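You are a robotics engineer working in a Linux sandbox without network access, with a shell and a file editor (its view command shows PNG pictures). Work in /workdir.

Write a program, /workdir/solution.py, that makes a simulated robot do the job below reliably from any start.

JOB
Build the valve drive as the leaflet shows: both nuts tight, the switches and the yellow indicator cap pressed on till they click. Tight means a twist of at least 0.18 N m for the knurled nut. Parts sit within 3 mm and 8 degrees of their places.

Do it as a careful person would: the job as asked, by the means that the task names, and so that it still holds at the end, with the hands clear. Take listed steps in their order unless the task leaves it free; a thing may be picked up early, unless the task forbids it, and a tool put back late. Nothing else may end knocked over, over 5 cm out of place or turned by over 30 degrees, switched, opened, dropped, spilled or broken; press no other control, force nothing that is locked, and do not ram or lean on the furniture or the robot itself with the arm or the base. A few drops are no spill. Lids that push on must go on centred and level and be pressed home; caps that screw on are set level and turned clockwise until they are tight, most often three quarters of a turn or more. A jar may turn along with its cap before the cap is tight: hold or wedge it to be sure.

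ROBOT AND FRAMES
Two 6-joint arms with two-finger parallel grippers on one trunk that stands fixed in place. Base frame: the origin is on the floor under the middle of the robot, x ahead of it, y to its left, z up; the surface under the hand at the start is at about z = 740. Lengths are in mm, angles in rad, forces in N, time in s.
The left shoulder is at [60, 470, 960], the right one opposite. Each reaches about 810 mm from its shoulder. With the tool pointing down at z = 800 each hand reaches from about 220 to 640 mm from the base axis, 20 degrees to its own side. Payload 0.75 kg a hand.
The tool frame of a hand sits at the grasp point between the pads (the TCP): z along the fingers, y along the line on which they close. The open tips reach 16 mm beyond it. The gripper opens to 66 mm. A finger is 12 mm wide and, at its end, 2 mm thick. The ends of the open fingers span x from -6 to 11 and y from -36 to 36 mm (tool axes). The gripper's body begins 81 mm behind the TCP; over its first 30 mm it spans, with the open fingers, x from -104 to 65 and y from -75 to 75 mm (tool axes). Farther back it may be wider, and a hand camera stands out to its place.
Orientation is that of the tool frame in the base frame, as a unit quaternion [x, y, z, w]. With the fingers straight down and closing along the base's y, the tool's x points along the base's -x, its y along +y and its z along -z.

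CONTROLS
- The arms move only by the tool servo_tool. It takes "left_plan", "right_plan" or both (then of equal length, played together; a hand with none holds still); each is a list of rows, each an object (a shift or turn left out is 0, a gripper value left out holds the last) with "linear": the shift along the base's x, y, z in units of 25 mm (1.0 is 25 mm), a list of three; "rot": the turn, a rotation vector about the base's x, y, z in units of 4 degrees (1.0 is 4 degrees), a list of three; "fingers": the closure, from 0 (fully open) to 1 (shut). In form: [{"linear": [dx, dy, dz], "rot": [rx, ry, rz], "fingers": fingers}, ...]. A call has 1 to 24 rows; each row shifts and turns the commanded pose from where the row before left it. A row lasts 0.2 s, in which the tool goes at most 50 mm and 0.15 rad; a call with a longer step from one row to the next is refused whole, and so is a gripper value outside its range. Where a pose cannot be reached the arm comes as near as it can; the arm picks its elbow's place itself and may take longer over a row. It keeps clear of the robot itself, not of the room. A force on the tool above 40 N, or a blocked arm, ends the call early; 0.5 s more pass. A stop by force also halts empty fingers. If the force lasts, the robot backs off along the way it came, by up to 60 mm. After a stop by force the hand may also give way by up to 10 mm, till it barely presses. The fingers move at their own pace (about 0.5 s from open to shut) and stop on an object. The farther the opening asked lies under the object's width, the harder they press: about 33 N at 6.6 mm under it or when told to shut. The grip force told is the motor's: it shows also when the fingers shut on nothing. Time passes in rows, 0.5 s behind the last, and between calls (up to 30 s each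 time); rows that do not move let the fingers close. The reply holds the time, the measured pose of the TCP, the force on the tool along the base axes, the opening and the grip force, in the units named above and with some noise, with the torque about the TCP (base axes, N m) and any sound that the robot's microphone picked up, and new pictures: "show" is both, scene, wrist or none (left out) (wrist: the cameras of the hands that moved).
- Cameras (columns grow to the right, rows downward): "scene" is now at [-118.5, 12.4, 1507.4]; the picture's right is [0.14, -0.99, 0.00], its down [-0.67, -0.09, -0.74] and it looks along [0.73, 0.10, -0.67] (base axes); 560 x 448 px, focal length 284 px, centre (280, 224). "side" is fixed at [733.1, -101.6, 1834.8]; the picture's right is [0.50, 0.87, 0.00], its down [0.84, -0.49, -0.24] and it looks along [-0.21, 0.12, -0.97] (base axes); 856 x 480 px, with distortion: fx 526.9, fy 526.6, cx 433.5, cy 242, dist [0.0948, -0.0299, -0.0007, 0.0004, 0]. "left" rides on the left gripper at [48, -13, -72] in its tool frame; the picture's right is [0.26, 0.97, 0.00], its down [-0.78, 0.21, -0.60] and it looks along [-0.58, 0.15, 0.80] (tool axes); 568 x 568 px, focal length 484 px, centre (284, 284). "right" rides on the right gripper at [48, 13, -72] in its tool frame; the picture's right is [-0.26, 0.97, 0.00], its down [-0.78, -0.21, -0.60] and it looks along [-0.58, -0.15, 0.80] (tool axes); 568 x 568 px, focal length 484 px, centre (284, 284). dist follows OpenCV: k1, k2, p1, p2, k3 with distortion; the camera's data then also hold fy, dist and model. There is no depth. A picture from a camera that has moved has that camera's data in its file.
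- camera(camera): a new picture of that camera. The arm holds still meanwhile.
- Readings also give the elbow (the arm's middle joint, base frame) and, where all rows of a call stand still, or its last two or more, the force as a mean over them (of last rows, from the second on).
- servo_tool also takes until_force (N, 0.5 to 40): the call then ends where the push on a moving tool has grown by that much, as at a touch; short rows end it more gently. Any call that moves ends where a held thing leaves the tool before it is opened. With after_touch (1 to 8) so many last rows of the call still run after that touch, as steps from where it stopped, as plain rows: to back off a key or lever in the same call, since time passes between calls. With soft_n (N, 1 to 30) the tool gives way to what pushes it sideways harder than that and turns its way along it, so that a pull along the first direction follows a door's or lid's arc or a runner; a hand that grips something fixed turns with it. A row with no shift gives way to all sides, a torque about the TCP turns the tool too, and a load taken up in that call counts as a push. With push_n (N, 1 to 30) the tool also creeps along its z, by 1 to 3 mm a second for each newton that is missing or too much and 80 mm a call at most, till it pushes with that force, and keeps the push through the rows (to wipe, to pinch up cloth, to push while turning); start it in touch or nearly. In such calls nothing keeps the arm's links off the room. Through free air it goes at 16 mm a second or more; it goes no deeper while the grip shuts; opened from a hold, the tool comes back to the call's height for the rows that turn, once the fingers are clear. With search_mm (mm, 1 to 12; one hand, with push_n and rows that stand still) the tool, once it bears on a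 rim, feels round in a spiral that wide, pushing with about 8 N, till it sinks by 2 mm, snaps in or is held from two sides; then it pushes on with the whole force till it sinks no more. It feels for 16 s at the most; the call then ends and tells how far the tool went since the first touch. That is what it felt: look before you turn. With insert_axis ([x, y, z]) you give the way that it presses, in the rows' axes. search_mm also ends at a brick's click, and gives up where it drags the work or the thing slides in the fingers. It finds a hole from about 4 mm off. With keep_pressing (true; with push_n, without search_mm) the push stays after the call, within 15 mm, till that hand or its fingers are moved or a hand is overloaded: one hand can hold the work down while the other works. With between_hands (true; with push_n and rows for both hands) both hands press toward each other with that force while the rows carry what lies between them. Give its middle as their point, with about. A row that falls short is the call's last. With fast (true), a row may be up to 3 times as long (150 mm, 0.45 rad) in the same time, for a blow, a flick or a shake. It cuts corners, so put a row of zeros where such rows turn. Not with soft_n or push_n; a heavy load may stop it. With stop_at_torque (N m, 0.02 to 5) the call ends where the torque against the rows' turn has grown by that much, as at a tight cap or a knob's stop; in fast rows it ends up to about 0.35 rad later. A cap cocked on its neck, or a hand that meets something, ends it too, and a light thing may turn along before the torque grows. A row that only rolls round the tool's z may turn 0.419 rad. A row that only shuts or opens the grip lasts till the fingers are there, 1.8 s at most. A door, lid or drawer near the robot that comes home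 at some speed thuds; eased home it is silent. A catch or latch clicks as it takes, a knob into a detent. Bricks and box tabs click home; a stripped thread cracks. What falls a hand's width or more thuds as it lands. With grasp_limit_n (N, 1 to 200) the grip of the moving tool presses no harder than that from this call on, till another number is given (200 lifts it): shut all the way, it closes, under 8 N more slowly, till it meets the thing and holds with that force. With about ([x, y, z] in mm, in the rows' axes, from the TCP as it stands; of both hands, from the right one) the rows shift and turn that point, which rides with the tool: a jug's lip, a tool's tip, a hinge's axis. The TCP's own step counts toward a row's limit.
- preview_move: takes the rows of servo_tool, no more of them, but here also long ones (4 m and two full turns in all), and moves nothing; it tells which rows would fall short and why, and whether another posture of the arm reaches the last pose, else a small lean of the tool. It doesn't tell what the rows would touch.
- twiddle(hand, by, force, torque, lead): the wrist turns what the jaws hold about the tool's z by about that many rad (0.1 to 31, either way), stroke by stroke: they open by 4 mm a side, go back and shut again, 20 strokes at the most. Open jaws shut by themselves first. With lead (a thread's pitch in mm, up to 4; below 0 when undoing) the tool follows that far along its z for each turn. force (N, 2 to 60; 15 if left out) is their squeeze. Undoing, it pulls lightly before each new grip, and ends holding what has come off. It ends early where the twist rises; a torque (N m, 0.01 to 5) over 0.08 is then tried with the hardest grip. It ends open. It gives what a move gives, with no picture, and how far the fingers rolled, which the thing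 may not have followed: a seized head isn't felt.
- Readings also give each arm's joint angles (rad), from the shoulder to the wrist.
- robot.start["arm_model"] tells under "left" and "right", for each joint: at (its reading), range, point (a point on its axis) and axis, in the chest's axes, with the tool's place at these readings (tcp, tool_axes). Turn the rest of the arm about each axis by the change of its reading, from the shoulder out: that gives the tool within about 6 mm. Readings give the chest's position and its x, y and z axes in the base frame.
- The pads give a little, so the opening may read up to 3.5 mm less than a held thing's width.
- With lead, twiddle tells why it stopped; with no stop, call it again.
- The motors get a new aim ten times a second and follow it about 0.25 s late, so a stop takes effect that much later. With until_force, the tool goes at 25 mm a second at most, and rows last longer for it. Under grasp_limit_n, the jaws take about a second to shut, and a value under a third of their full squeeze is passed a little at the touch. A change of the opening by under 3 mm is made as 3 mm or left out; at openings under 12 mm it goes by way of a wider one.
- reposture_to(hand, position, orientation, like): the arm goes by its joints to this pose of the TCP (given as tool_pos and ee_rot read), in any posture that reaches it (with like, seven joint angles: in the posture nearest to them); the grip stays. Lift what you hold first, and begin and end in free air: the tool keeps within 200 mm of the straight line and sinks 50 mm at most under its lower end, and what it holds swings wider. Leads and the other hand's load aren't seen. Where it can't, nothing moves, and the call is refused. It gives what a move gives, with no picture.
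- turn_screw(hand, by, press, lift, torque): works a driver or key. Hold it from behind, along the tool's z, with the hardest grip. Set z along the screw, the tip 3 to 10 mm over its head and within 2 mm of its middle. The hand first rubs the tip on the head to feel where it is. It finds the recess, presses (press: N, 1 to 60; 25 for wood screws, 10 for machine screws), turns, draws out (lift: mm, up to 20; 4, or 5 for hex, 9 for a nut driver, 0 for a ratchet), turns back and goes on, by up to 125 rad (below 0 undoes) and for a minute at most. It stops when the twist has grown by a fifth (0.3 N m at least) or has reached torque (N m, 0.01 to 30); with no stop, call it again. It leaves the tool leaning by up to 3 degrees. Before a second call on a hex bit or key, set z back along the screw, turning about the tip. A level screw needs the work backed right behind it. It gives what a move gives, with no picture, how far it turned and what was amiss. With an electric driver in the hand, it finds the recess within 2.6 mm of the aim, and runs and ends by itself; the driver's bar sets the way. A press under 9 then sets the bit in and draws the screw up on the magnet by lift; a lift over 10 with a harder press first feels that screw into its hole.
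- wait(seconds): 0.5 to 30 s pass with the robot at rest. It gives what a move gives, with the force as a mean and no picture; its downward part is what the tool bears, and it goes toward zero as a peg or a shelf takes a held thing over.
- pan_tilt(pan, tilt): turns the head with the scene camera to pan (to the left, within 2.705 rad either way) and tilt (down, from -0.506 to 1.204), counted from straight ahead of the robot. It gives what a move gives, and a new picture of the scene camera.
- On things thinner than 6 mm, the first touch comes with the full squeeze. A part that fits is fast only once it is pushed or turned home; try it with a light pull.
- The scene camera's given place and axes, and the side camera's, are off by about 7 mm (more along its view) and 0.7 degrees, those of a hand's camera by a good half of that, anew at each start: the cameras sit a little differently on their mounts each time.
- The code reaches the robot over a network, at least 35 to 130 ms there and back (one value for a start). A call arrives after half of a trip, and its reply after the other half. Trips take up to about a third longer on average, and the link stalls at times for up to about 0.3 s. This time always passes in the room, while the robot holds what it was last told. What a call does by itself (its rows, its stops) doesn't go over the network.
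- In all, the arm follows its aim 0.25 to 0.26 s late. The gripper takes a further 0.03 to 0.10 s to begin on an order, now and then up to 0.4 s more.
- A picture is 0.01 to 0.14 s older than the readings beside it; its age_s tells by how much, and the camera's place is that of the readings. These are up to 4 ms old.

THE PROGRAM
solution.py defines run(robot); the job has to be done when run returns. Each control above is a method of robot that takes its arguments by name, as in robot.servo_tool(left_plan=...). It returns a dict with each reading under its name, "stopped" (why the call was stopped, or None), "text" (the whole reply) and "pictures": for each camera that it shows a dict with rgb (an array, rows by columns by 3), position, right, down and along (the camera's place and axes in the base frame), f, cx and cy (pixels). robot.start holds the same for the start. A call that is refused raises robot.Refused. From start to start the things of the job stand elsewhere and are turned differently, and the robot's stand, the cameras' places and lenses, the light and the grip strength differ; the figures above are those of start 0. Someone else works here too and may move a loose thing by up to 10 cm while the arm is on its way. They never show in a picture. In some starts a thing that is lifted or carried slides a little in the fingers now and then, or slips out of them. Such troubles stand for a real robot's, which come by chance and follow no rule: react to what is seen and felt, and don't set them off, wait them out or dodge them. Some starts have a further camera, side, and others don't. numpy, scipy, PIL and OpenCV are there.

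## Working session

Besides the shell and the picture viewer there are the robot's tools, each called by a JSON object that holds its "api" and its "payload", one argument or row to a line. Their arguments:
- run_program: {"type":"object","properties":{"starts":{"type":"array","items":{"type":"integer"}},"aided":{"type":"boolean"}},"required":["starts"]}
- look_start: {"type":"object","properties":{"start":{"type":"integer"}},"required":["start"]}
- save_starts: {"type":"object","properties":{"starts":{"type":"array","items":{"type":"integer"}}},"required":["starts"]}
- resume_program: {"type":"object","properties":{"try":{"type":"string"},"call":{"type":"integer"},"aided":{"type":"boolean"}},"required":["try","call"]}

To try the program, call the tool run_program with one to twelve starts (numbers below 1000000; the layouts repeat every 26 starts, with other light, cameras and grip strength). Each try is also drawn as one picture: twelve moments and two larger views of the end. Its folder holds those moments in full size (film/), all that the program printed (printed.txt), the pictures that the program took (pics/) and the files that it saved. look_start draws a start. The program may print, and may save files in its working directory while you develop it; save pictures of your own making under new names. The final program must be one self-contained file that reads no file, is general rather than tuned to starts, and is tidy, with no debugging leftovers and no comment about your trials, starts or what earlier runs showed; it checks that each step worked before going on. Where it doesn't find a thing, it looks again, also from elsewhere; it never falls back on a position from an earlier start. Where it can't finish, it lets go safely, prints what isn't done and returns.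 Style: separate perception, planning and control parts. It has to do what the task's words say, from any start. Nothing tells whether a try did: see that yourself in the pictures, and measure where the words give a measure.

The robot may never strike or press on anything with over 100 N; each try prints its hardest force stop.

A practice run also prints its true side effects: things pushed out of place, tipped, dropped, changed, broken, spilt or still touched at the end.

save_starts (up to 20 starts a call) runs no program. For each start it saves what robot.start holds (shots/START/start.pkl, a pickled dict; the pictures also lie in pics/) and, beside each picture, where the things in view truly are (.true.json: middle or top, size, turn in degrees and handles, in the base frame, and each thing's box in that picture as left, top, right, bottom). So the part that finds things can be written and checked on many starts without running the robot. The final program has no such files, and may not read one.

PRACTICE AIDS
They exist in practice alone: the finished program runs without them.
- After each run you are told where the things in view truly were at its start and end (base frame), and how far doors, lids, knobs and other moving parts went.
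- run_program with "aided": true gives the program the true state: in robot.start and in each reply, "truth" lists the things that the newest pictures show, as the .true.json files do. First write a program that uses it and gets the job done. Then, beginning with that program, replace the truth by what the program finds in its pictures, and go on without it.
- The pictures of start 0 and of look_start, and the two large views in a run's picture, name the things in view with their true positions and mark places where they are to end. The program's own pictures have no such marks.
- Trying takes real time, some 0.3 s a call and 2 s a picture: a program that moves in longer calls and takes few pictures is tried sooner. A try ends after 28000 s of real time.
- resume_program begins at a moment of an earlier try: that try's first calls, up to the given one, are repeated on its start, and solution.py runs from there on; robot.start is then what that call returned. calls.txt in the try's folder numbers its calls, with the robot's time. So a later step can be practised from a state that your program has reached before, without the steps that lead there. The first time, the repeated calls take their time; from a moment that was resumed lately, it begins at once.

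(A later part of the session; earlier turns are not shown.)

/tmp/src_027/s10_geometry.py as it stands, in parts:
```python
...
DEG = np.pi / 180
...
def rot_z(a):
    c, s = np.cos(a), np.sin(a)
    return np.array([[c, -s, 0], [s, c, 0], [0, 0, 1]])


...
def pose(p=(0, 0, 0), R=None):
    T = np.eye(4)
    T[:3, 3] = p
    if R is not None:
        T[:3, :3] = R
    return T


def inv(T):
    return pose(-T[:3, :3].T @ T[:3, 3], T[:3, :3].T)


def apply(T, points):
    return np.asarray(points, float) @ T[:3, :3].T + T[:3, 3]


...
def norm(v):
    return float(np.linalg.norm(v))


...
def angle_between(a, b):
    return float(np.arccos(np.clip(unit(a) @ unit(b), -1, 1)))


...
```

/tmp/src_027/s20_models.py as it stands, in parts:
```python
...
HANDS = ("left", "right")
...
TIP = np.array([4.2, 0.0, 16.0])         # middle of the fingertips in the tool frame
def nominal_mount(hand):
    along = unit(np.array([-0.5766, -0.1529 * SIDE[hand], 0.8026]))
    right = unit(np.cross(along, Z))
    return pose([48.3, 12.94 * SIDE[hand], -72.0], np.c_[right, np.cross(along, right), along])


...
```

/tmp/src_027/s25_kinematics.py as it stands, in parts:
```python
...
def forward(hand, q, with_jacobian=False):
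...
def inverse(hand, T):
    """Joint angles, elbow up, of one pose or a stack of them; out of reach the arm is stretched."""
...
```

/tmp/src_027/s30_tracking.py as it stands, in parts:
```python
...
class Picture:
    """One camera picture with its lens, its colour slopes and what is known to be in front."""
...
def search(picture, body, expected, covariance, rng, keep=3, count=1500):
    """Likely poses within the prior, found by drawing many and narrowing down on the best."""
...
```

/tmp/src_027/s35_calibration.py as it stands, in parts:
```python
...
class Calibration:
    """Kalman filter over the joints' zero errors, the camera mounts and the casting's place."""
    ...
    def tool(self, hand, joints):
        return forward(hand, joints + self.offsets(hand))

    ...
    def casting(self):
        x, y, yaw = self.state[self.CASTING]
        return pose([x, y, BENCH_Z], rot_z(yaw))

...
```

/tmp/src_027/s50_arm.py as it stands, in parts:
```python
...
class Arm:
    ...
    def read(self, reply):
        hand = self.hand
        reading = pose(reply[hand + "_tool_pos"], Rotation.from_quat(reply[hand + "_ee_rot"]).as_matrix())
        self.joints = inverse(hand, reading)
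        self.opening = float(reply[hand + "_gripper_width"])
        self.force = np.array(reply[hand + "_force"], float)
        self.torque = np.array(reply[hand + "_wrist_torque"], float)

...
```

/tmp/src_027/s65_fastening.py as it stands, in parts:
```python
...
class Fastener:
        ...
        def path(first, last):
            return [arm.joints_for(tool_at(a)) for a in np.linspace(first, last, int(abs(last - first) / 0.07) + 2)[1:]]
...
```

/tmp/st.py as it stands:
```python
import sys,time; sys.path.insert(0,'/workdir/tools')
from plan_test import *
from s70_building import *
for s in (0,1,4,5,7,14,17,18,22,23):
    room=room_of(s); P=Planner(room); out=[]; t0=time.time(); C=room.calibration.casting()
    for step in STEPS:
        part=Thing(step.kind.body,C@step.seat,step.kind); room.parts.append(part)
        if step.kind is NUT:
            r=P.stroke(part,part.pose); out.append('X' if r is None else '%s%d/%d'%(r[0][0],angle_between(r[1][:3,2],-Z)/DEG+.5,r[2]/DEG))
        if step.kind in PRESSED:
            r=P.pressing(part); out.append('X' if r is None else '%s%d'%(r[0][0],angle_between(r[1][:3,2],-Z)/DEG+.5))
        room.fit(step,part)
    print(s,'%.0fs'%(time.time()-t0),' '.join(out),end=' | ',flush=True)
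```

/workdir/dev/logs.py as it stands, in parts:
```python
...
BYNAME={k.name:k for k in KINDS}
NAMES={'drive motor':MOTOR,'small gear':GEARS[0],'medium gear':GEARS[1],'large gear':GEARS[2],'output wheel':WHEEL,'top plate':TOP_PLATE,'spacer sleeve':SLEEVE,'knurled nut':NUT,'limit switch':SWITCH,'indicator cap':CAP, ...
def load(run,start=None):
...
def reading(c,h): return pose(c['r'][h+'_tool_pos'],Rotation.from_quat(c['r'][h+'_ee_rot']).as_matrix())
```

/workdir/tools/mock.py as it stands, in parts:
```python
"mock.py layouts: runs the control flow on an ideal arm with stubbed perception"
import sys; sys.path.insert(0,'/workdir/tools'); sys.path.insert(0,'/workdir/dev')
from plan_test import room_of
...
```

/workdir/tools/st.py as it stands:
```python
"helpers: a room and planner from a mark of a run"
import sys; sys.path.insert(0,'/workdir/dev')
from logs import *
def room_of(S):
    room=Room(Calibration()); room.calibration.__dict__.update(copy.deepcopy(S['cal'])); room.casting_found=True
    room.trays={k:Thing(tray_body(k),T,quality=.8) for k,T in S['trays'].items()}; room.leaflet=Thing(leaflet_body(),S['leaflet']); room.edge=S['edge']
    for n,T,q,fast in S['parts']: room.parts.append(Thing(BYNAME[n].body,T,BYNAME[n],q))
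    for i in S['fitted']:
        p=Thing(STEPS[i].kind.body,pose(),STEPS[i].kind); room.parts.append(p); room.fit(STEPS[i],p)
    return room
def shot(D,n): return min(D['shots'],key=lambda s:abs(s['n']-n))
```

```bash
cd /workdir; cat > tools/relerr.py <<'EOF'
"relerr.py RUN START [A B]: believed minus true place of the held part in the casting's frame, for pictures with a held part"
import sys; sys.path.insert(0,'/workdir/dev')
from logs import *
def rows(D,a=0,b=10**9):
    for i,sh in enumerate(D['shots']):
        if not sh['held'] or not sh['truth'] or not a<=sh['n']<=b: continue
        nxt=D['shots'][min(i+1,len(D['shots'])-1)]; kind=BYNAME[sh['held']]
        c=[t for t in sh['truth'] if 'casting' in t['name']]
        ts=[t for t in sh['truth'] if NAMES.get(t['name']) is kind or (kind in CAMS and t['name']=='switch cam')]
        if not c or not ts or nxt['held']!=sh['held']: continue
        cal=nxt['cal']; T=cal.tool(sh['h'],sh['joints'])@nxt['in_hand']; C=cal.casting()
        t=min(ts,key=lambda t:norm(np.array(t['centre'])-T[:3,3])); Ct=pose([*c[0]['centre'][:2],740],rot_z(c[0]['yaw']*DEG))
        true=apply(inv(Ct),np.array(t['centre'],float)); bel=apply(inv(C)@T,[0,0,t['size'][2]/2 if kind is not TOP_PLATE else 6])
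        yield sh,true,bel,t,T
if __name__=='__main__':
    D=load(int(sys.argv[1]),int(sys.argv[2]))
    for sh,true,bel,t,T in rows(D,*map(int,sys.argv[3:])):
        print(sh['n'],sh['h'][0],sh['held'],sh['stack'][1:3],'true',true,'err',bel-true,'tilt',t.get('tilt'),round(angle_between(T[:3,2],Z)/DEG,1),t['size'])
EOF
python3 tools/relerr.py 27 80 | cut -c1-170 | head -24; python3 tools/shots.py 27 80 43,48,52,109 0.9 4
```

```text
48 l motor ['pick', 'bring'] true [254.7 260.5  47. ] err [ 3.7 -0.5  1. ] tilt 0 0.5 [28.0, 28.0, 29.0]
50 l motor ['look_down', 'bring_over'] true [-55.2  -1.5 117. ] err [ 0.2  0.6 -0.1] tilt 1 0.3 [28.0, 28.0, 29.0]
52 l motor ['look_down', 'put_on'] true [-54.6   0.7  47. ] err [ 0.7 -0.1 -0.5] tilt 0 0.2 [28.0, 28.0, 29.0]
58 l motor ['look_down', 'put_on'] true [-53.1   0.8  47. ] err [ 0.5 -0.6  0.1] tilt 4 3.9 [28.0, 28.0, 29.0]
65 l motor ['look_down', 'put_on'] true [-53.8   0.   47. ] err [ 1.1 -0.2 -2.5] tilt 6 2.7 [28.0, 28.0, 29.0]
71 l motor ['look_down', 'put_on'] true [-53.2   2.2  49. ] err [ 0.8 -0.4 -1.1] tilt 4 2.6 [28.0, 28.0, 29.0]
78 l motor ['look_down', 'put_on'] true [-54.    2.8  46. ] err [ 0.9  0.2 -1.9] tilt 10 0.4 [28.0, 28.0, 29.0]
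84 l motor ['look_down', 'put_on'] true [-54.5  -0.7  48. ] err [ 2.   0.4 -3.2] tilt 10 10.9 [28.0, 28.0, 29.0]
105 l motor ['pick', 'bring'] true [-66.6 121.8  43. ] err [ 4.2  0.6 -1.1] tilt 0 0.3 [28.0, 28.0, 29.0]
107 l motor ['look_down', 'bring_over'] true [-52.3  -1.3 117. ] err [ 0.8  0.3 -0. ] tilt 1 0.4 [28.0, 28.0, 29.0]
109 l motor ['look_down', 'put_on'] true [-53.8   0.   46. ] err [ 0.7 -0.5 -0.6] tilt 1 0.2 [28.0, 28.0, 29.0]
116 l motor ['look_down', 'put_on'] true [-52.3  -1.3  46. ] err [0.4 0.1 0.1] tilt 1 1.0 [28.0, 28.0, 29.0]
123 l motor ['look_down', 'put_on'] true [-52.3  -1.3  49. ] err [ 0.2  0.1 -0.7] tilt 2 1.7 [28.0, 28.0, 29.0]
130 l motor ['look_down', 'put_on'] true [-52.3  -1.3  48. ] err [ 0.3  0.3 -0.6] tilt 1 0.3 [28.0, 28.0, 29.0]
136 l motor ['look_down', 'put_on'] true [-52.3  -1.3  46. ] err [ 0.2  0.2 -0.5] tilt 1 0.5 [28.0, 28.0, 29.0]
142 l motor ['look_down', 'put_on'] true [-52.3  -1.3  46. ] err [ 0.2  0.3 -0.8] tilt 1 0.3 [28.0, 28.0, 29.0]
149 l motor ['look_down', 'put_on'] true [-53.1  -0.7  47. ] err [ 0.9 -0.4 -0.7] tilt 1 0.3 [28.0, 28.0, 29.0]
156 l motor ['look_down', 'put_on'] true [-53.1  -0.7  46. ] err [ 0.8 -0.3 -0.8] tilt 2 1.0 [28.0, 28.0, 29.0]
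165 l motor ['set_down', 'free_hands'] true [-26.4  85.7  33. ] err [-0.5 -0.9 -0.4] tilt 1 1.2 [28.0, 28.0, 29.0]
182 l motor ['pick', 'bring'] true [-27.   83.6  43. ] err [ 2.9 -0.3 -1.1] tilt 0 0.8 [28.0, 28.0, 29.0]
184 l motor ['look_down', 'bring_over'] true [-53.7  -1.4 118. ] err [ 0.4  0.7 -0.7] tilt 1 0.4 [28.0, 28.0, 29.0]
186 l motor ['look_down', 'put_on'] true [-54.6   0.7  46. ] err [ 0.6 -0.1 -0. ] tilt 1 0.2 [28.0, 28.0, 29.0]
192 l motor ['look_down', 'put_on'] true [-53.7  -2.8  49. ] err [ 0.4  0.1 -0.3] tilt 1 1.0 [28.0, 28.0, 29.0]
199 l motor ['look_down', 'put_on'] true [-53.8   0.   45. ] err [ 1.   0.4 -0.2] tilt 1 0.7 [28.0, 28.0, 29.0]
```

View /tmp/m.png

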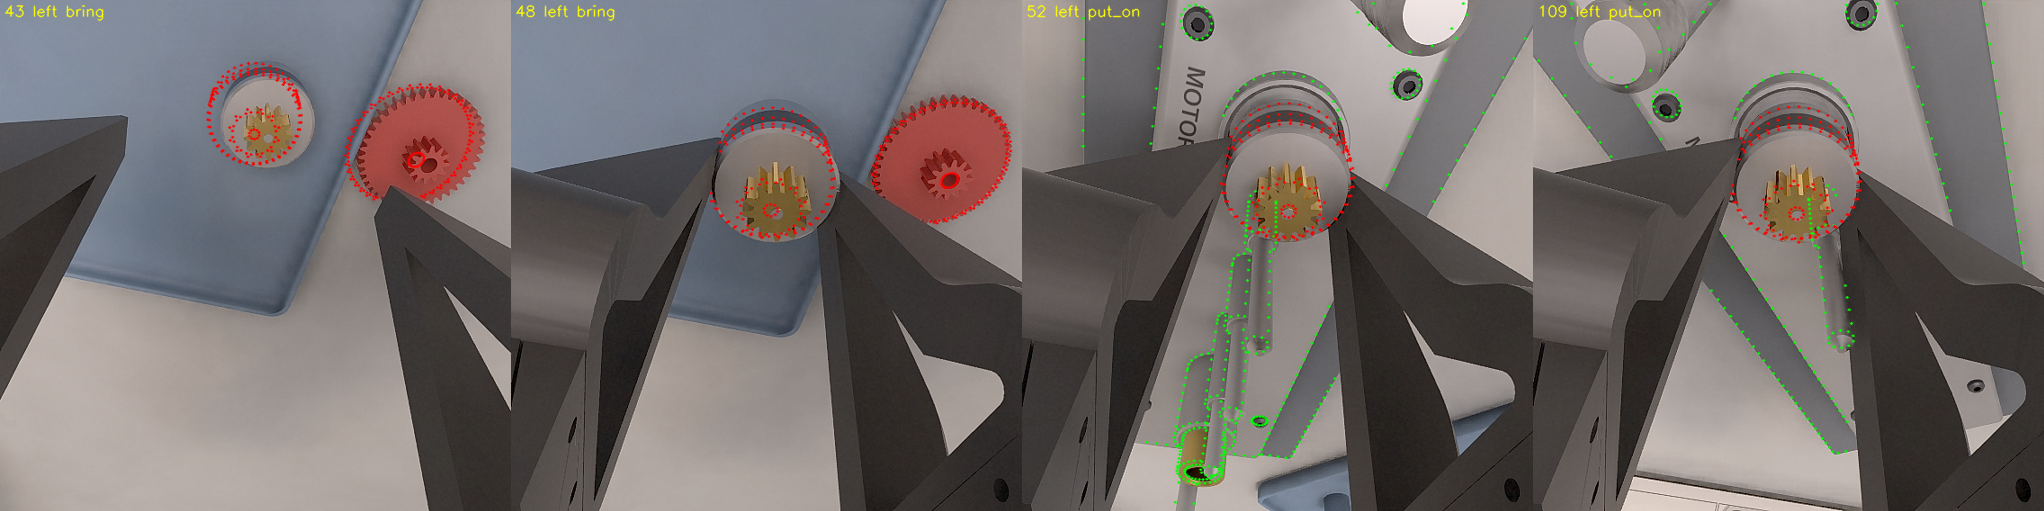

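```bash
cd /workdir; sed -n 8,22p src/s20_models.py; sed -n 68,101p src/s20_models.py; cat > /tmp/t3.py <<'EOF'
import sys; sys.path.insert(0,'/workdir/tools')
from st import *
def rep(run,start,h,ns):
  D=load(run,start)
  for n in ns:
    c=D['calls'][n-1]; cal=Calibration(); cal.state=c['state']; T=cal.tool(h,inverse(h,reading(c,h))); C=cal.casting(); B=inv(T)@C
    print(start,n,c['stack'][3:6],'tip',apply(inv(B),TIP),'post',apply(B,[-96,0,95]),'pin1',apply(B,[-34,0,81]),'pin2',apply(B,[-10,0,81]),'lean',round(angle_between(T[:3,2],-Z)/DEG))
rep(27,80,'left',[54,55,61,67,68,74,80,112,113,119,120,126,127,132,188,189,194,195])
import glob,re
print('other starts: motor')
for f in sorted(glob.glob('/workdir/runs/02[67]_*/notes.txt')):
    run,start=map(int,re.search(r'(\d+)_start(\d+)',f).groups()); L=open(f).read().split('== white')[0].splitlines()
    lows=[l for l in L if ' lower -2.00' in l]
    if start==80 or not lows: continue
    D=load(run,start); n=int(lows[0].split()[0]); c=D['calls'][n-1]; h=[k for k in c['kw'] if k.endswith('_plan')][0][:-5]
    cal=Calibration(); cal.state=c['state']; T=cal.tool(h,inverse(h,reading(c,h))); C=cal.casting(); B=inv(T)@C
    print(start,len(lows),lows[0].split('-2.00')[1][:20],'tip',apply(inv(B),TIP),'post',apply(B,[-96,0,95]),'pin1',apply(B,[-34,0,81]),'lean',round(angle_between(T[:3,2],-Z)/DEG))
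EOF
python3 /tmp/t3.py
```

```text
SIDE = {"left": -1, "right": 1}
FULL_OPENING = 66.0
TIP = np.array([4.2, 0.0, 16.0])         # middle of the fingertips in the tool frame


def nominal_mount(hand):
    along = unit(np.array([-0.5766, -0.1529 * SIDE[hand], 0.8026]))
    right = unit(np.cross(along, Z))
    return pose([48.3, 12.94 * SIDE[hand], -72.0], np.c_[right, np.cross(along, right), along])


def finger_point(side, opening, x, back, out=0.0):
    """A point of a finger, back mm behind its tip and out mm outside its inner face."""
    return (x, side * (opening / 2 + 0.088 * back + out), TIP[2] - back)

# The casting's frame lies on the bench under its middle, with x toward the output wheel.
BENCH_Z = 740.0
DECK = 24.0
MOTOR_X, PIN_X, BUSH_X, POST_X = -55.0, (-34.0, -10.0, 17.0), 47.0, (-96.0, 96.0)
SHOULDERS = (45.0, 52.0, 59.0)
RING_TOP, PIN_TOP, BUSH_TOP, POST_TOP = 29.0, 81.0, 65.0, 95.0
TRAY_FLOOR, TRAY_RIM, RIB_TOP, TUBE_TOP, PLATE = 5.0, 9.0, 14.5, 20.4, 4.8
SWITCH_X, SWITCH_Y = 13.0, 16.3
LABEL_X, LABEL_Y = (-85.0, -25.3), (-20.3, -13.9)


def casting_body():
    body = Body()
    body.box((-124.6, 124.6), (-54.7, 54.7), (0, 13.3))
    body.rectangle((-124.6, 124.6), (-54.7, 54.7), 13.3, (50, 24))
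    body.box((-111.1, 111.1), (-33.7, 33.7), (13.3, 22.5))
    body.rectangle((-111.1, 111.1), (-33.7, 33.7), 22.5, (44, 14), 0.7)
    for x, y in itertools.product((-76, 76), (-26, 26)):
        body.circle(x, y, DECK + 0.65, 3.5, 16, 1.5)
    body.cylinder(MOTOR_X, 0, 16, 22.5, RING_TOP, 0)
    body.circle(MOTOR_X, 0, 28.7, 15.6, 40, 0.7).circle(MOTOR_X, 0, DECK, 16, 40, 0.5)
    for x, shoulder in zip(PIN_X, SHOULDERS):
        body.cylinder(x, 0, 4, 22.5, shoulder - 0.2).cylinder(x, 0, 2.5, shoulder - 0.2, PIN_TOP - 2)
        body.circle(x, 0, shoulder - 0.2, 4, 12).circle(x, 0, DECK, 4, 12)
        body.circle(x, 0, PIN_TOP - 2, 2.5, 10, 0.5)
    body.cylinder(BUSH_X, 0, 10.5, 22.5, 53.5).cylinder(BUSH_X, 0, 7.4, 53.5, BUSH_TOP)
    body.circle(BUSH_X, 0, BUSH_TOP, 7.4, 24).circle(BUSH_X, 0, BUSH_TOP, 4.9, 24)
    body.circle(BUSH_X, 0, 53.5, 7.4, 24).circle(BUSH_X, 0, 53.5, 10.5, 24, 0.5)
    body.circle(BUSH_X, 0, DECK, 10.5, 24)
    for x in POST_X:
        body.cylinder(x, 0, 3.8, 22.5, POST_TOP - 1)
        body.circle(x, 0, DECK, 3.8, 12).circle(x, 0, POST_TOP - 1.2, 3.8, 12, 0.5)
    return body

80 54 ['lower', 'thread', 'put_on'] tip [-55.2  -1.1  33.8] post [ 44.6   0.4 -45.5] pin1 [-17.3   1.  -31.1] pin2 [-41.3   1.2 -31. ] lean 0
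80 55 ['put_on', 'bring', 'advance'] tip [-55.3  -0.9  33.8] post [ 44.5   0.1 -45.5] pin1 [-17.4   0.9 -31.1] pin2 [-41.4   1.2 -31. ] lean 0
80 61 ['lower', 'thread', 'put_on'] tip [-55.5  -1.2  34.2] post [ 48.5   0.7 -42.1] pin1 [-14.3   1.  -32.1] pin2 [-38.2   1.  -33.7] lean 4
80 67 ['lower', 'thread', 'put_on'] tip [-54.3  -1.6  36.4] post [ 51.8   2.1 -38. ] pin1 [-11.3   2.3 -30.5] pin2 [-35.2   2.5 -33. ] lean 6
80 68 ['put_on', 'bring', 'advance'] tip [-55.3  -0.9  34.8] post [ 50.7   1.4 -39.8] pin1 [-12.4   2.  -32.1] pin2 [-36.2   2.3 -34.5] lean 6
80 74 ['lower', 'thread', 'put_on'] tip [-54.1  -0.7  35.1] post [ 54.9   0.6 -36.6] pin1 [ -8.5   0.6 -32.5] pin2 [-32.2   0.5 -36.2] lean 9
80 80 ['lower', 'thread', 'put_on'] tip [-54.   -0.6  35.1] post [ 54.8   0.7 -36.9] pin1 [ -8.6   0.6 -32.4] pin2 [-32.4   0.6 -36. ] lean 9
80 112 ['lower', 'thread', 'put_on'] tip [-54.7  -0.7  37.8] post [ 35.3 -25.7 -41.9] pin1 [-12.1  13.9 -26.9] pin2 [-30.5  29.3 -26.5] lean 1
80 113 ['put_on', 'bring', 'advance'] tip [-55.7   0.7  34. ] post [ 34.  -25.9 -45.5] pin1 [-13.5  13.7 -30.7] pin2 [-31.9  29.  -30.4] lean 1
80 119 ['lower', 'thread', 'put_on'] tip [-55.   -0.5  37.9] post [ 36.2 -25.5 -41.2] pin1 [-11.7  13.9 -27.1] pin2 [-30.2  29.1 -27. ] lean 0
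80 120 ['put_on', 'bring', 'advance'] tip [-56.    0.9  34. ] post [ 34.7 -25.5 -45.2] pin1 [-13.2  13.8 -30.9] pin2 [-31.8  29.1 -30.8] lean 1
80 126 ['lower', 'thread', 'put_on'] tip [-52.8  -1.7  39.6] post [ 40.2 -25.9 -38.6] pin1 [ -8.2  13.4 -25.7] pin2 [-26.7  28.6 -26.2] lean 2
80 127 ['put_on', 'bring', 'advance'] tip [-52.9  -1.4  39.6] post [ 40.  -25.8 -38.7] pin1 [ -8.4  13.3 -25.7] pin2 [-27.   28.5 -26.1] lean 2
80 132 ['lower', 'thread', 'put_on'] tip [-53.2  -1.4  39.3] post [ 39.6 -26.1 -38.8] pin1 [ -8.7  13.2 -26. ] pin2 [-27.3  28.4 -26.5] lean 1
80 188 ['lower', 'thread', 'put_on'] tip [-54.5  -1.   33.9] post [ 45.1   0.5 -45.5] pin1 [-16.7   0.8 -30.9] pin2 [-40.7   0.9 -30.7] lean 1
80 189 ['put_on', 'bring', 'advance'] tip [-54.5  -1.   33.9] post [ 45.1   0.4 -45.5] pin1 [-16.7   0.9 -30.9] pin2 [-40.7   1.  -30.7] lean 1
80 194 ['put_on', 'bring', 'advance'] tip [-52.5  -0.3  39.1] post [ 47.1   0.2 -40.4] pin1 [-14.7   0.4 -25.7] pin2 [-38.7   0.4 -25.5] lean 1
80 195 ['lower', 'thread', 'put_on'] tip [-52.3  -3.6  38.7] post [ 47.2   2.8 -40.8] pin1 [-14.6   3.  -26.1] pin2 [-38.6   3.1 -25.9] lean 1
other starts: motor
27 1  [-0.3  0.  -0.3 -0. tip [-56.6   0.5  34.1] post [-50.3  11.1 -30.6] pin1 [ 11.   -5.1 -35.4] lean 18
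32 1  [ 0.7  0.7 -0.6 -0. tip [-52.7  -2.1  47.5] post [ -8.6 -38.6 -33.8] pin1 [-21.2  17.5  -6.8] lean 38
39 1  [ 0.   0.1 -0.5  0. tip [-57.   -0.5  34.1] post [-51.9 -13.1 -27.7] pin1 [  7.6   7.6 -35.6] lean 21
48 1  [ 0.4 -0.9 -0.6  0. tip [-51.3  -1.6  36. ] post [  7.6 -10.3 -57.3] pin1 [-34.3   6.  -12.4] lean 34
49 1  [ 0.1  0.6 -0.4  0. tip [-54.8   0.4  33.2] post [ 44.5  -0.1 -46.4] pin1 [-17.3  -0.4 -31.5] lean 1
56 1  [ 0.4 -0.4  4.7 -0. tip [-52.3  -1.   40.8] post [ -7.5  10.9 -51.7] pin1 [ 38.7  -5.3 -11.1] lean 28
57 1  [-0.2 -1.  -0.2 -0. tip [-54.4  -1.   34. ] post [ 45.3   0.5 -45.4] pin1 [-16.6   1.  -30.9] lean 0
60 1  [-0.5  0.2 -0.5  0. tip [-57.3   1.   33.6] post [-48.8  14.5 -31.5] pin1 [ 11.   -6.8 -35.9] lean 18
63 1  [ 0.2 -0.5 -0.4  0. tip [-55.1  -0.7  32.6] post [ 43.8   0.7 -47.2] pin1 [-17.9   0.6 -31.9] lean 1
69 1  [ 0.  -0.1  0.2 -0. tip [-53.8  -0.4  32.1] post [ 36.1  -7.  -52.4] pin1 [-22.2   3.7 -29.5] lean 8
70 1  [ 0.5  0.4 -0.  -0. tip [-52.7  -0.2  34.6] post [ -4.9  14.7 -56.2] pin1 [ 40.8  -6.4 -17.5] lean 27
77 1  [ 0.6  0.  -0.1  0. tip [-54.8  -0.1  32. ] post [ 44.8  -0.1 -47.3] pin1 [-17.    0.1 -32.8] lean 1
102 1  [-0.2 -0.6 -1.   0. tip [-55.4  -0.6  31.5] post [-27.5  25.7 -47.4] pin1 [ 20.1 -14.1 -33.6] lean 0
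81 1  [ 0.4  0.2 -0.5  0. tip [-54.1   0.1  32.5] post [ 44.9   6.9 -46.9] pin1 [-16.   -3.8 -32.3] lean 1
85 1  [-0.4 -1.  -0.3 -0. tip [-58.8  -2.6  34.7] post [-54.7 -15.2 -20.3] pin1 [  3.    6.  -36.2] lean 29
87 1  [ 0.3  0.  -1.   0. tip [-53.3   0.2  32.9] post [-39.3  -2.8 -45.5] pin1 [ 22.7   2.1 -32.3] lean 1
90 1  [ 0.7  0.2 -0.6 -0. tip [-54.7   0.   32. ] post [ 45.   -0.  -47.3] pin1 [-16.9   0.2 -32.9] lean 0
93 1  [ 0.2  1.1 -0.6 -0. tip [-53.    5.7  48. ] post [-17.6  39.1 -29.6] pin1 [-21.8 -19.3  -4.8] lean 49
94 1  [-1.2  0.  -0.   0. tip [-56.2   0.2  33.8] post [-50.4  14.1 -30.5] pin1 [  9.4  -7.  -35.5] lean 18
96 1  [ 0.9  0.6 -0.4 -0. tip [-53.2   0.4  35.6] post [ -3.6  11.9 -55.8] pin1 [ 42.3  -4.4 -15. ] lean 29
97 8  [ 4.2 -7.3 18.7 -2. tip [-49.9  -7.6  51.4] post [-22.9  24.6 -36.4] pin1 [ 20.5 -14.1 -10.8] lean 17
98 1  [ 0.1 -0.3 -0.2 -0. tip [-56.7   0.4  35.8] post [-58.5  10.4 -15.8] pin1 [  0.3  -5.5 -34.1] lean 31
99 1  [-0.4  0.3 -0.8 -0. tip [-55.2   0.4  32.6] post [-37.6  18.  -43.1] pin1 [ 19.5  -8.3 -33.9] lean 5
```

```bash
cd /workdir; cat > /tmp/t4.py <<'EOF'
import sys; sys.path.insert(0,'/workdir/tools')
from st import *
D=load(27,80); h='left'
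for n in list(range(50,58))+list(range(108,114))+[125,126,127]:
    c=D['calls'][n-1]
    if c['name']=='camera':
        sh=shot(D,n); T=forward(h,sh['joints']); tr=[(t['centre'],t.get('foot_top_z')) for t in sh['truth'] if t['name']=='drive motor']
        print(n,'camera',T[:3,3],tr)
    else:
        cal=Calibration(); cal.state=c['state']; T=cal.tool(h,inverse(h,reading(c,h))); tr=[(t['centre'],t.get('foot_top_z')) for t in c['r'].get('truth') or [] if t['name']=='drive motor']
        print(n,c['stack'][1:4],'read',reading(c,h)[:3,3],'cmd',c['cmd'][h][:3,3],'tip',apply(inv(cal.casting())@T,TIP),tr,c['r']['left_force'],c['r']['left_elbow'] if 'left_elbow' in c['r'] else '')
print(D['calls'][53]['r']['text'][:900])
print([ (t['name'],t['centre'],t['size']) for t in shot(D,52)['truth']])
EOF
python3 /tmp/t4.py
```

```text
50 camera [381.6  95.9 858.8] [([376.0, 94.0, 857.0], [843.0, 872.0])]
51 ['follow', 'move', 'lower'] read [378.6  96.3 791.2] cmd [380.3  94.4 794.6] tip [-53.5   0.5  39.8] [([375.0, 96.0, 787.0], [772.0, 801.0])] [1.8, -1.8, 2.9] [210.9, 287.0, 1152.9]
52 camera [379.9  98.5 788.2] [([375.0, 96.0, 787.0], [772.0, 801.0])]
53 ['follow', 'settle', 'put_on'] read [379.4  97.1 791.1] cmd [383.4  92.6 797.7] tip [-52.3  -0.1  39.6] [([376.0, 97.0, 786.0], [772.0, 801.0])] [-4.9, 5.2, 1.2] [210.9, 287.0, 1152.9]
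54 ['follow', 'move', 'lower'] read [377.7  94.5 785.3] cmd [380.7  95.6 781.7] tip [-55.2  -1.1  33.8] [([374.0, 94.0, 781.0], [765.0, 797.0])] [-0.1, -1.7, 17.2] [211.0, 284.8, 1152.1]
55 ['push', 'thread', 'put_on'] read [377.5  94.5 785.3] cmd [376.2  98.1 779.8] tip [-55.3  -0.9  33.8] [([374.0, 94.0, 781.0], [765.0, 797.0])] [3.1, -3.0, 13.1] [211.0, 284.8, 1152.1]
56 ['follow', 'move', 'lower'] read [379.2  97.2 796. ] cmd [387.1  90.3 818.3] tip [-52.5   0.1  44.5] [([375.0, 97.0, 791.0], [776.0, 807.0])] [0.0, -1.2, -6.0] [210.2, 289.0, 1156.1]
57 ['follow', 'move', 'lower'] read [379.9  97.2 791.8] cmd [382.6  97.2 794.8] tip [-51.9  -0.4  40.3] [([376.0, 97.0, 787.0], [772.0, 803.0])] [0.2, -1.8, 2.8] [211.0, 288.1, 1154.1]
108 ['follow', 'move', 'lower'] read [380.1  91.6 791.9] cmd [379.4  88.5 795.9] tip [-53.7  -1.   40.5] [([376.0, 96.0, 786.0], [771.0, 801.0])] [1.3, -1.3, 3.1] [209.9, 285.1, 1150.9]
109 camera [382.4  92.7 788.8] [([376.0, 96.0, 786.0], [771.0, 801.0])]
110 ['follow', 'settle', 'put_on'] read [379.1  92.6 790.5] cmd [383.3  86.6 811.3] tip [-54.5   0.7  39. ] [([375.0, 96.0, 785.0], [770.0, 799.0])] [6.0, -6.6, -5.7] [210.0, 284.9, 1151.9]
111 ['follow', 'settle', 'put_on'] read [379.6  92.6 791. ] cmd [385.1  84.6 812.6] tip [-54.    0.3  39.4] [([376.0, 96.0, 785.0], [770.0, 800.0])] [3.9, -6.8, -4.6] [210.0, 284.9, 1151.9]
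112 ['follow', 'move', 'lower'] read [379.6  91.4 789.4] cmd [382.3  87.7 785. ] tip [-54.7  -0.7  37.8] [([375.0, 95.0, 784.0], [769.0, 798.0])] [-10.2, 10.9, 19.2] [210.1, 284.0, 1151.1]
113 ['push', 'thread', 'put_on'] read [378.   91.7 785.6] cmd [377.3  93.9 784.3] tip [-55.7   0.7  34. ] [([374.0, 95.0, 780.0], [765.0, 794.0])] [3.3, -4.1, 9.6] [210.9, 283.1, 1150.1]
125 ['follow', 'settle', 'put_on'] read [382.3  92.7 790.9] cmd [385.5  84.5 799.3] tip [-52.9  -1.3  39.8] [([378.0, 96.0, 785.0], [771.0, 800.0])] [-5.1, 6.4, 3.2] [215.0, 283.9, 1147.2]
126 ['follow', 'move', 'lower'] read [382.7  92.6 790.6] cmd [384.8  85.  784.9] tip [-52.8  -1.7  39.6] [([378.0, 96.0, 785.0], [771.0, 800.0])] [-10.9, 14.1, 23.6] [215.8, 284.9, 1147.2]
127 ['push', 'thread', 'put_on'] read [382.5  92.7 790.6] cmd [381.6  94.4 785.1] tip [-52.9  -1.4  39.6] [([378.0, 96.0, 785.0], [771.0, 800.0])] [0.9, -1.9, 16.9] [215.0, 285.0, 1147.0]
time_s: 81.9
left_tool_pos: [377.7, 94.5, 785.3]
left_ee_rot: [-0.302, 0.953, -0.002, 0.024]
left_force: [-0.1, -1.7, 17.2]
left_wrist_torque: [0.36, 0.55, 0.01]
left_gripper_width: 26.5
left_gripper_force: 33.5
left_joint angles: [0.887, 0.698, 0.0, 1.463, -0.054, 0.962, 1.529]
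left_elbow: [211.0, 284.8, 1152.1]
right_tool_pos: [305.3, -476.9, 1012.3]
right_ee_rot: [0.026, 0.999, 0.004, 0.02]
right_force: [2.9, -0.4, -0.7]
right_wrist_torque: [-0.01, -0.09, 0.01]
right_gripper_width: 66.0
right_gripper_force: 0.2
right_joint angles: [-0.035, -0.389, 0.0, 2.121, 0.007, 1.37, 0.014]
right_elbow: [1.0, -468.1, 1260.1]
left joints allow a turn about the tool's z of: [4.538, -1.396]
chest position: [-0.3, 0.0, 960.0]
chest axes: [[1.0, 0.0, 0.0003], [0.0, 1.0, 0.0], [-0.0003, 0.0, 1.0]]
head pan, tilt: [0.0, 0.75]
[('valve drive casting', [416.0, 132.0, 788.0], [250.0, 110.0, 95.0]), ('drive motor', [375.0, 96.0, 787.0], [28.0, 28.0, 29.0]), ('small gear', [382.0, 415.0, 752.0], [29.0, 29.0, 15.0]), ('medium gear', [353.0, 349.0, 752.0], [35.0, 35.0, 15.0]), ('large gear', [433.0, 554.0, 747.0], [41.0, 41.0, 15.0]), ('output wheel', [305.0, 552.0, 774.0], [47.0, 47.0, 69.0]), ('top plate', [524.0, -161.0, 757.0], [220.0, 52.0, 13.0]), ('spacer sleeve', [438.0, 302.0, 771.0], [18.0, 18.0, 52.0]), ('switch cam', [421.0, -110.0, 749.0], [23.0, 27.0, 9.0]), ('spacer sleeve', [426.0, 379.0, 771.0], [18.0, 18.0, 52.0]), ('switch cam', [437.0, -59.0, 749.0], [23.0, 27.0, 9.0]), ('knurled nut', [473.0, -303.0, 747.0], [26.0, 26.0, 14.0]), ('limit switch', [345.0, -177.0, 754.0], [28.0, 12.0, 19.0]), ('knurled nut', [333.0, -134.0, 752.0], [26.0, 26.0, 14.0]), ('limit switch', [384.0, -144.0, 751.0], [28.0, 12.0, 19.0]), ('indicator cap', [392.0, -296.0, 747.0], [26.0, 26.0, 15.0])]
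```

View /workdir/runs/027_start80/film.png

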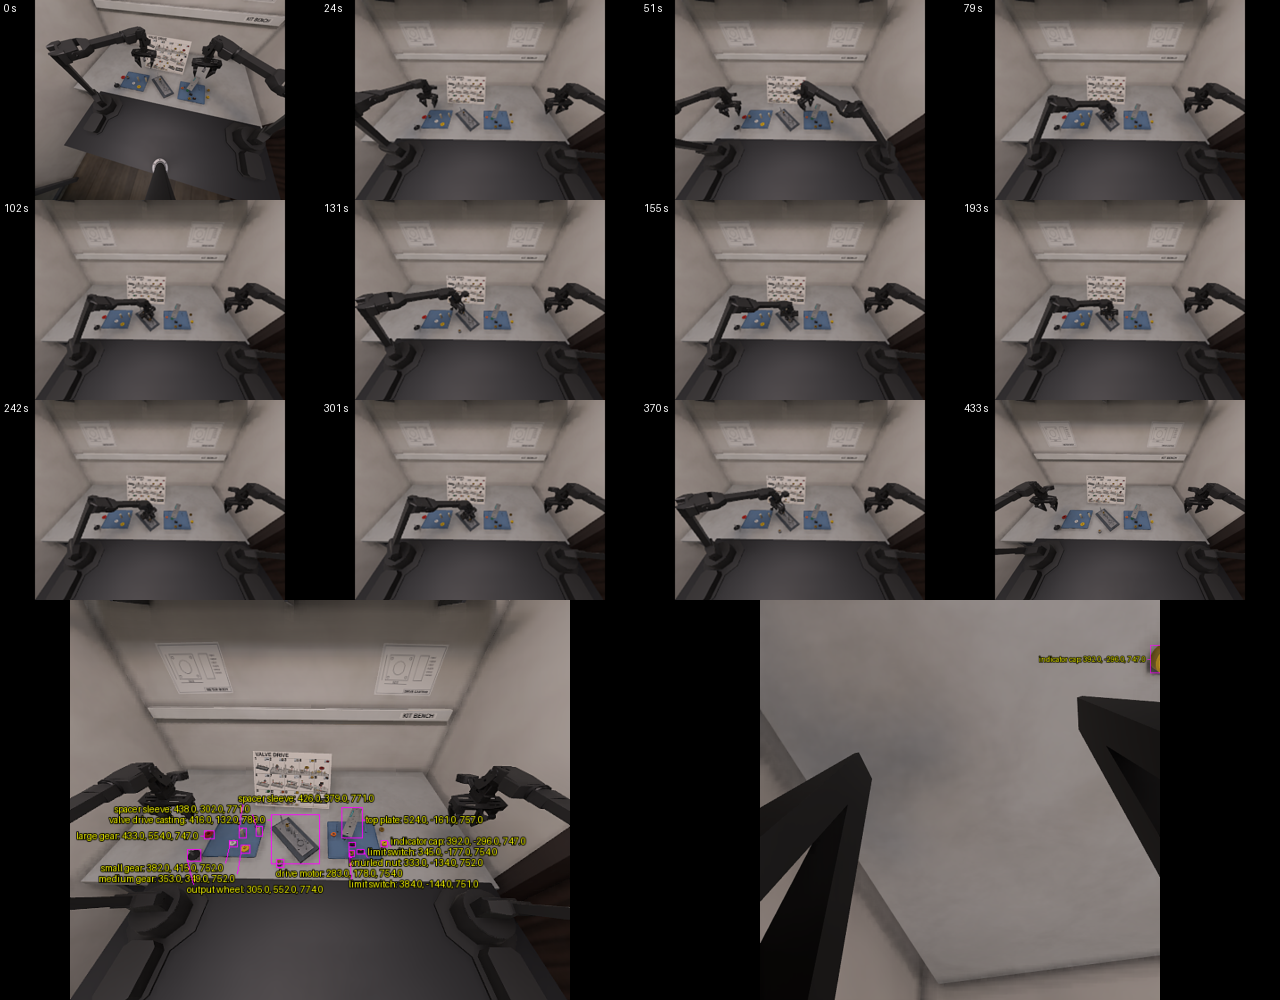

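```bash
cd /workdir; cat > /tmp/t5.py <<'EOF'
import sys; sys.path.insert(0,'/workdir/tools')
from st import *
for run in (26,27):
  for D in load(run):
    out=[]
    for h in HANDS:
        G=[]
        for sh in D['shots']:
            if sh['h']!=h or sh['n']<3: continue
            c=D['calls'][sh['n']-2]
            if h+'_tool_pos' not in c['r']: continue
            p=Picture(dict(sh['shot'],rgb=np.zeros((568,568,3),np.uint8))); G.append(gap(inv(reading(c,h))@p.reading,nominal_mount(h))*[1,1,1,57.3,57.3,57.3])
            if len(G)>25: break
        out.append('%s %s sd %.2f'%(h[0],np.median(G,0),np.std(G,0)[:3].max()) if G else '')
    print(D['start'],*out)
print([k for k in D['calls'][D['shots'][3]['n']-1]['r']], D['shots'][3]['shot'].keys())
import pickle
for s in range(26):
    st=pickle.load(open(f'/workdir/shots/{s}/start.pkl','rb')); c={'r':st}
    G=[gap(inv(reading(c,h))@Picture(st['pictures'][h]).reading,nominal_mount(h))*[1,1,1,57.3,57.3,57.3] for h in HANDS]
    if np.abs(G).max()>0.4: print(s,*G)
EOF
python3 /tmp/t5.py; sed -n 1,56p src/s30_tracking.py; cat src/s35_calibration.py
```

```text
27 l [ 0.1  0.2 -0.1  0.   0.  -0. ] sd 0.22 r [ 0.3 -0.4 -0.4 -0.1  0.   0. ] sd 0.24
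32 l [ 0.4  0.1  0.   0.  -0.1  0. ] sd 0.23 r [-0.2 -0.6 -0.1  0.  -0.  -0.1] sd 0.26
39 l [-0.2  0.2  0.1 -0.  -0.  -0. ] sd 0.25 r [ 0.5  0.  -0.3  0.  -0.  -0.1] sd 0.45
48 l [ 0.   0.1  0.1 -0.1 -0.  -0. ] sd 0.23 r [ 0.2  0.3 -0.3 -0.  -0.  -0.1] sd 0.36
49 l [ 0.  -0.   0.  -0.  -0.1 -0. ] sd 0.18 r [-0.4 -0.3 -0.1  0.1 -0.  -0.1] sd 0.39
56 l [-0.   0.2 -0.1  0.  -0.1 -0. ] sd 0.25 r [-0.1  0.1 -0.2  0.  -0.  -0. ] sd 0.36
57 l [-0.1  0.3  0.2 -0.  -0.1  0. ] sd 0.23 r [ 0.4  0.2 -0.3  0.  -0.1 -0.1] sd 0.49
60 l [-0.1  0.2  0.1  0.  -0.1 -0.1] sd 0.22 r [ 0.5 -0.1 -0.3 -0.  -0.  -0.1] sd 0.42
63 l [ 0.2  0.1 -0.  -0.  -0.1  0. ] sd 0.24 r [-0.3 -0.3 -0.2  0.  -0.1 -0. ] sd 0.34
69 l [-0.   0.3  0.1 -0.1 -0.   0.1] sd 0.30 r [ 0.5 -0.4 -0.3 -0.  -0.   0. ] sd 0.41
70 l [ 0.2  0.2  0.1  0.  -0.1 -0. ] sd 0.34 r [-0.4 -0.7 -0.2  0.  -0.1 -0.1] sd 0.27
77 l [ 0.   0.   0.2 -0.1 -0.  -0.1] sd 0.18 r [-0.4  0.1 -0.1 -0.1 -0.1 -0.1] sd 0.46
102 l [ 0.1  0.3  0.1  0.1  0.  -0. ] sd 0.25 r [-0.  -0.6 -0.3  0.1  0.  -0. ] sd 0.36
80 l [-2.2  1.   3.2 -0.  -0.1 -0. ] sd 0.20 r [ 0.1 -0.8 -0.3  0.1 -0.1 -0.1] sd 0.22
81 l [ 0.1  0.2  0.  -0.  -0.   0.1] sd 0.20 r [ 0.1 -0.6 -0.2  0.  -0.   0. ] sd 0.35
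85 l [ 0.2  0.1 -0.1 -0.1 -0.  -0. ] sd 0.21 r [ 0.2 -0.3  0.1 -0.  -0.1 -0. ] sd 0.22
87 l [-0.1  0.3  0.  -0.   0.  -0. ] sd 0.19 r [ 0.6 -0.4 -0.4 -0.   0.  -0. ] sd 0.34
90 l [ 0.1  0.2  0.1  0.  -0.1 -0. ] sd 0.20 r [-0.2 -0.7 -0.2  0.  -0.1 -0.1] sd 0.32
93 l [ 0.3  0.2 -0.1  0.  -0.   0. ] sd 0.18 r [ 0.  -0.5 -0.3  0.1  0.1 -0. ] sd 0.26
94 l [0.7 0.1 0.5 0.1 0.1 0.1] sd 0.27 r [ 0.1 -0.3 -0.3  0.   0.1  0.1] sd 0.34
96 l [ 0.3  0.2 -0.   0.   0.   0. ] sd 0.24 r [-0.  -0.6 -0.2 -0.   0.  -0. ] sd 0.27
97 l [-0.1  0.2  0.1  0.   0.  -0.1] sd 0.28 r [ 0.1 -0.4 -0.1 -0.  -0.  -0.1] sd 0.57
98 l [ 0.   0.1 -0.  -0.  -0.  -0.1] sd 0.28 r [-0.2  0.1 -0.3 -0.  -0.1 -0.1] sd 0.34
99 l [-0.1  0.  -0.1 -0.1 -0.1 -0. ] sd 0.16 r [-0.2  0.1 -0.3  0.  -0.1 -0. ] sd 0.34
['stopped', 'text', 'taken', 'truth'] dict_keys(['position', 'right', 'down', 'along', 'f', 'cx', 'cy', 'age_s'])
0 [ 0.2 -0.1  0.2  0.   0.   0. ] [-0.1  0.5 -0.1  0.1  0.   0. ]
1 [-0.4  0.1  0.3  0.  -0.   0. ] [ 0.2  0.7 -0.1  0.1 -0.1  0.1]
2 [ 0.2 -0.  -0.1 -0.   0.  -0.1] [-0.3  0.5 -0.1 -0.  -0.  -0.1]
3 [ 0.4  0.   0.2 -0.  -0.1  0. ] [-0.7 -0.1 -0.5 -0.  -0.  -0.1]
4 [-0.4  0.2  0.1  0.   0.1  0. ] [ 0.7 -0.3 -0.   0.1  0.   0. ]
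5 [-0.1  0.1  0.   0.1  0.   0. ] [ 0.5  0.5 -0.5  0.2  0.  -0. ]
7 [ 0.1 -0.5  0.4  0.1  0.  -0. ] [ 0.4  0.2 -0.3  0.2  0.  -0.1]
9 [-0.3  0.5  0.2 -0.  -0.   0. ] [ 0.2 -0.3 -0.4 -0.   0.   0. ]
10 [-0.1  0.3 -0.2 -0.   0.2 -0.1] [ 0.4 -0.2 -0.3 -0.   0.2 -0.1]
11 [-0.5  0.2  0.4 -0.1 -0.  -0. ] [ 0.2 -0.6 -0.3 -0.   0.   0. ]
12 [-0.3 -0.1  0.2  0.   0.   0.1] [ 0.5  0.4 -0.3  0.  -0.1 -0. ]
13 [-0.   0.3 -0.1 -0.   0.1 -0. ] [ 0.2 -0.7  0.1  0.   0.1 -0.1]
14 [-0.3  0.3  0.  -0.1 -0.   0.1] [ 0.  -0.9 -0.1 -0.   0.  -0. ]
15 [ 0.1 -0.  -0.1  0.1  0.   0.1] [ 0.   0.5 -0.2  0.1 -0.   0.1]
16 [ 0.1 -0.   0.1 -0.   0.1  0.1] [-0.3  0.5 -0.1  0.1  0.1  0. ]
17 [ 0.5  0.3  0.3 -0.1  0.   0. ] [ 0.5 -0.  -0.3  0.   0.1  0. ]
18 [-0.4  0.3 -0.2  0.   0.1  0. ] [ 0.6 -0.1 -0.4  0.1  0.   0. ]
19 [-0.2  0.2  0.3  0.  -0.   0. ] [ 0.9 -0.5 -0.1  0.1  0.  -0. ]
20 [-0.  -0.3  0.  -0.   0.  -0.1] [ 0.1  0.4 -0.4  0.1 -0.1 -0. ]
21 [-0.1  0.1  0.2 -0.1 -0.   0.1] [-1.3  0.4  1.4 -0.  -0.   0. ]
22 [ 0.3 -0.   0.2 -0.  -0.  -0. ] [-1.3 -0.4  0.8  0.   0.  -0.1]
23 [ 0.1  0.4  0.4 -0.   0.  -0. ] [ 0.2 -0.7 -0.1  0.   0.  -0.1]
24 [-0.5  0.1  0.2  0.1 -0.1  0. ] [ 0.5 -0.2  0.1 -0.  -0.1  0. ]
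from s20_models import *  # LINK

# =====================================================================================
# Perception: fitting a known shape to the edges of a picture
# =====================================================================================

OPPONENT = np.array([[0.33, 0.34, 0.33], [0.8, -0.8, 0.0], [0.4, 0.4, -0.8]], np.float32)
EDGE_CONTRAST = 0.02     # slope of log brightness per pixel that counts as half an edge
GRAIN = 1.8              # slopes up to this many times the usual one in the dark are noise
DIRECTIONS = 8


class Picture:
    """One camera picture with its lens, its colour slopes and what is known to be in front."""

    def __init__(self, shot):
        self.rgb = np.asarray(shot["rgb"])
        self.height, self.width = self.rgb.shape[:2]
        self.focal = float(shot["f"])
        self.centre = np.array([shot["cx"], shot["cy"]], float) - 0.5
        axes = np.array([shot["right"], shot["down"], shot["along"]], float).T
        self.reading = pose(shot["position"], Rotation.from_matrix(axes).as_matrix())
        self.camera = self.reading       # best belief of the camera's pose in the room
        self.hand = self.joints = self.grey = None      # of a hand's camera
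        self.blockers = []               # (body, pose in the camera's frame, margin)
        smooth = cv2.GaussianBlur(self.rgb.astype(np.float32), (0, 0), 0.7)
        self.colour = np.log(smooth + 16) @ OPPONENT.T
        self.slope_u = cv2.Scharr(self.colour, cv2.CV_32F, 1, 0, scale=1 / 32)
        self.slope_v = cv2.Scharr(self.colour, cv2.CV_32F, 0, 1, scale=1 / 32)
        steep = np.sqrt((self.slope_u ** 2 + self.slope_v ** 2).sum(-1)) + 1e-6
        light = np.exp(cv2.blur(self.colour[..., 0], (3, 3)))
        dark = light < 70
        if dark.mean() > 0.01:           # the logarithm makes the grain of dark areas look like edges
            grain = np.maximum(GRAIN * np.median((steep * light)[dark]) * (1 / light - 1 / 110), 0)
            kept = np.maximum(1 - grain / steep, 0)[..., None]
            self.slope_u, self.slope_v = self.slope_u * kept, self.slope_v * kept
        self._ridges = {}

    def screened(self, blockers):
        """The same picture with other things known to be in front."""
        other = copy.copy(self)
        other.blockers = blockers
        return other

    def project(self, points):
        return points[..., :2] / np.maximum(points[..., 2:], 1.0) * self.focal + self.centre

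    def rays(self, pixels):
        flat = (np.asarray(pixels, float) - self.centre) / self.focal
        return np.concatenate([flat, np.ones(flat.shape[:-1] + (1,))], -1)

    def on_level(self, pixels, z):
        """Where the rays through these pixels meet a level plane of the room."""
        rays = self.rays(pixels) @ self.camera[:3, :3].T
        return self.camera[:3, 3] + rays * (z - self.camera[2, 3]) / np.minimum(rays[..., 2:], -0.05)

from s25_kinematics import *  # LINK
from s30_tracking import *  # LINK

# =====================================================================================
# Perception: where the hands and their cameras truly are
# =====================================================================================


class Calibration:
    """Kalman filter over the joints' zero errors, the camera mounts and the casting's place."""

    JOINTS = {"left": slice(0, 6), "right": slice(12, 18)}
    MOUNT = {"left": slice(6, 12), "right": slice(18, 24)}
    CASTING = slice(24, 27)
    PLAY = np.array([0.7, 0.7, 0.8, 1.5, 1.5, 1.2]) * 1e-3      # what differs from look to look

    def __init__(self):
        self.state = np.zeros(27)
        one_hand = [0.012, 0.008, 0.012, 0.04, 0.025, 0.06] + [3.5] * 3 + [0.35 * DEG] * 3
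        self.covariance = np.diag(np.array(one_hand * 2 + [0, 0, 0]) ** 2)
        self.last_joints = {}

    def offsets(self, hand):
        return self.state[self.JOINTS[hand]]

    def mount(self, hand):
        return nudged(nominal_mount(hand), self.state[self.MOUNT[hand]])

    def tool(self, hand, joints):
        return forward(hand, joints + self.offsets(hand))

    def camera(self, hand, joints):
        return self.tool(hand, joints) @ self.mount(hand)

    def casting(self):
        x, y, yaw = self.state[self.CASTING]
        return pose([x, y, BENCH_Z], rot_z(yaw))

    def set_casting(self, T):
        self.state[self.CASTING] = T[0, 3], T[1, 3], heading(T[:3, 0])
        self.loosen(25)

    def loosen(self, shift):
        """The casting stands free, and may have been pushed about this far."""
        self.covariance[self.CASTING, self.CASTING] += np.diag(np.array([shift, shift, shift / 180]) ** 2)

    def _linearised(self, predict):
        here, state = predict(), self.state
        J = np.zeros((6, len(state)))
        for i in range(len(state)):
            self.state = state.copy()
            self.state[i] += 1e-5
            J[:, i] = gap(predict(), here) / 1e-5
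        self.state = state
        return here, J

    def _noise(self, hand, J):
        by_joints = J[:, self.JOINTS[hand]] * self.PLAY
        return by_joints @ by_joints.T + spread_of(0.15, 0.03 * DEG)

    def _in_camera(self, hand, joints, thing):
        return lambda: inv(self.camera(hand, joints)) @ thing()

    def expect(self, hand, joints, thing=None):
        """Pose and covariance in the hand's camera of a pose in the room (by default the casting)."""
        T, J = self._linearised(self._in_camera(hand, joints, self.casting if thing is None else lambda: thing))
        return T, J @ self.covariance @ J.T + self._noise(hand, J)

    def _update(self, hand, predict, fit):
        before = self.state.copy()
        blur = np.linalg.inv(fit.information + np.linalg.inv(spread_of(100, 1.0)))
        for _ in range(3):
            T, J = self._linearised(predict)
            S = J @ self.covariance @ J.T + self._noise(hand, J) + blur
            gain = self.covariance @ J.T @ np.linalg.inv(S)
            self.state = before + gain @ (gap(fit.pose, T) + J @ (self.state - before))
        self.covariance = self.covariance - gain @ S @ gain.T
        self.covariance = (self.covariance + self.covariance.T) / 2

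    def drift(self, hand, joints):
        """The zero errors change a little with the posture."""
        moved = norm((joints - self.last_joints.get(hand, joints))[:5])
        self.last_joints[hand] = joints
        block = self.JOINTS[hand]
        self.covariance[block, block] += np.diag(self.PLAY ** 2) * (0.03 + min(moved, 0.6))

    def saw_fingers(self, hand, fit):
        self._update(hand, lambda: inv(self.mount(hand)), fit)

    def saw_casting(self, hand, joints, fit):
        self._update(hand, self._in_camera(hand, joints, self.casting), fit)
```

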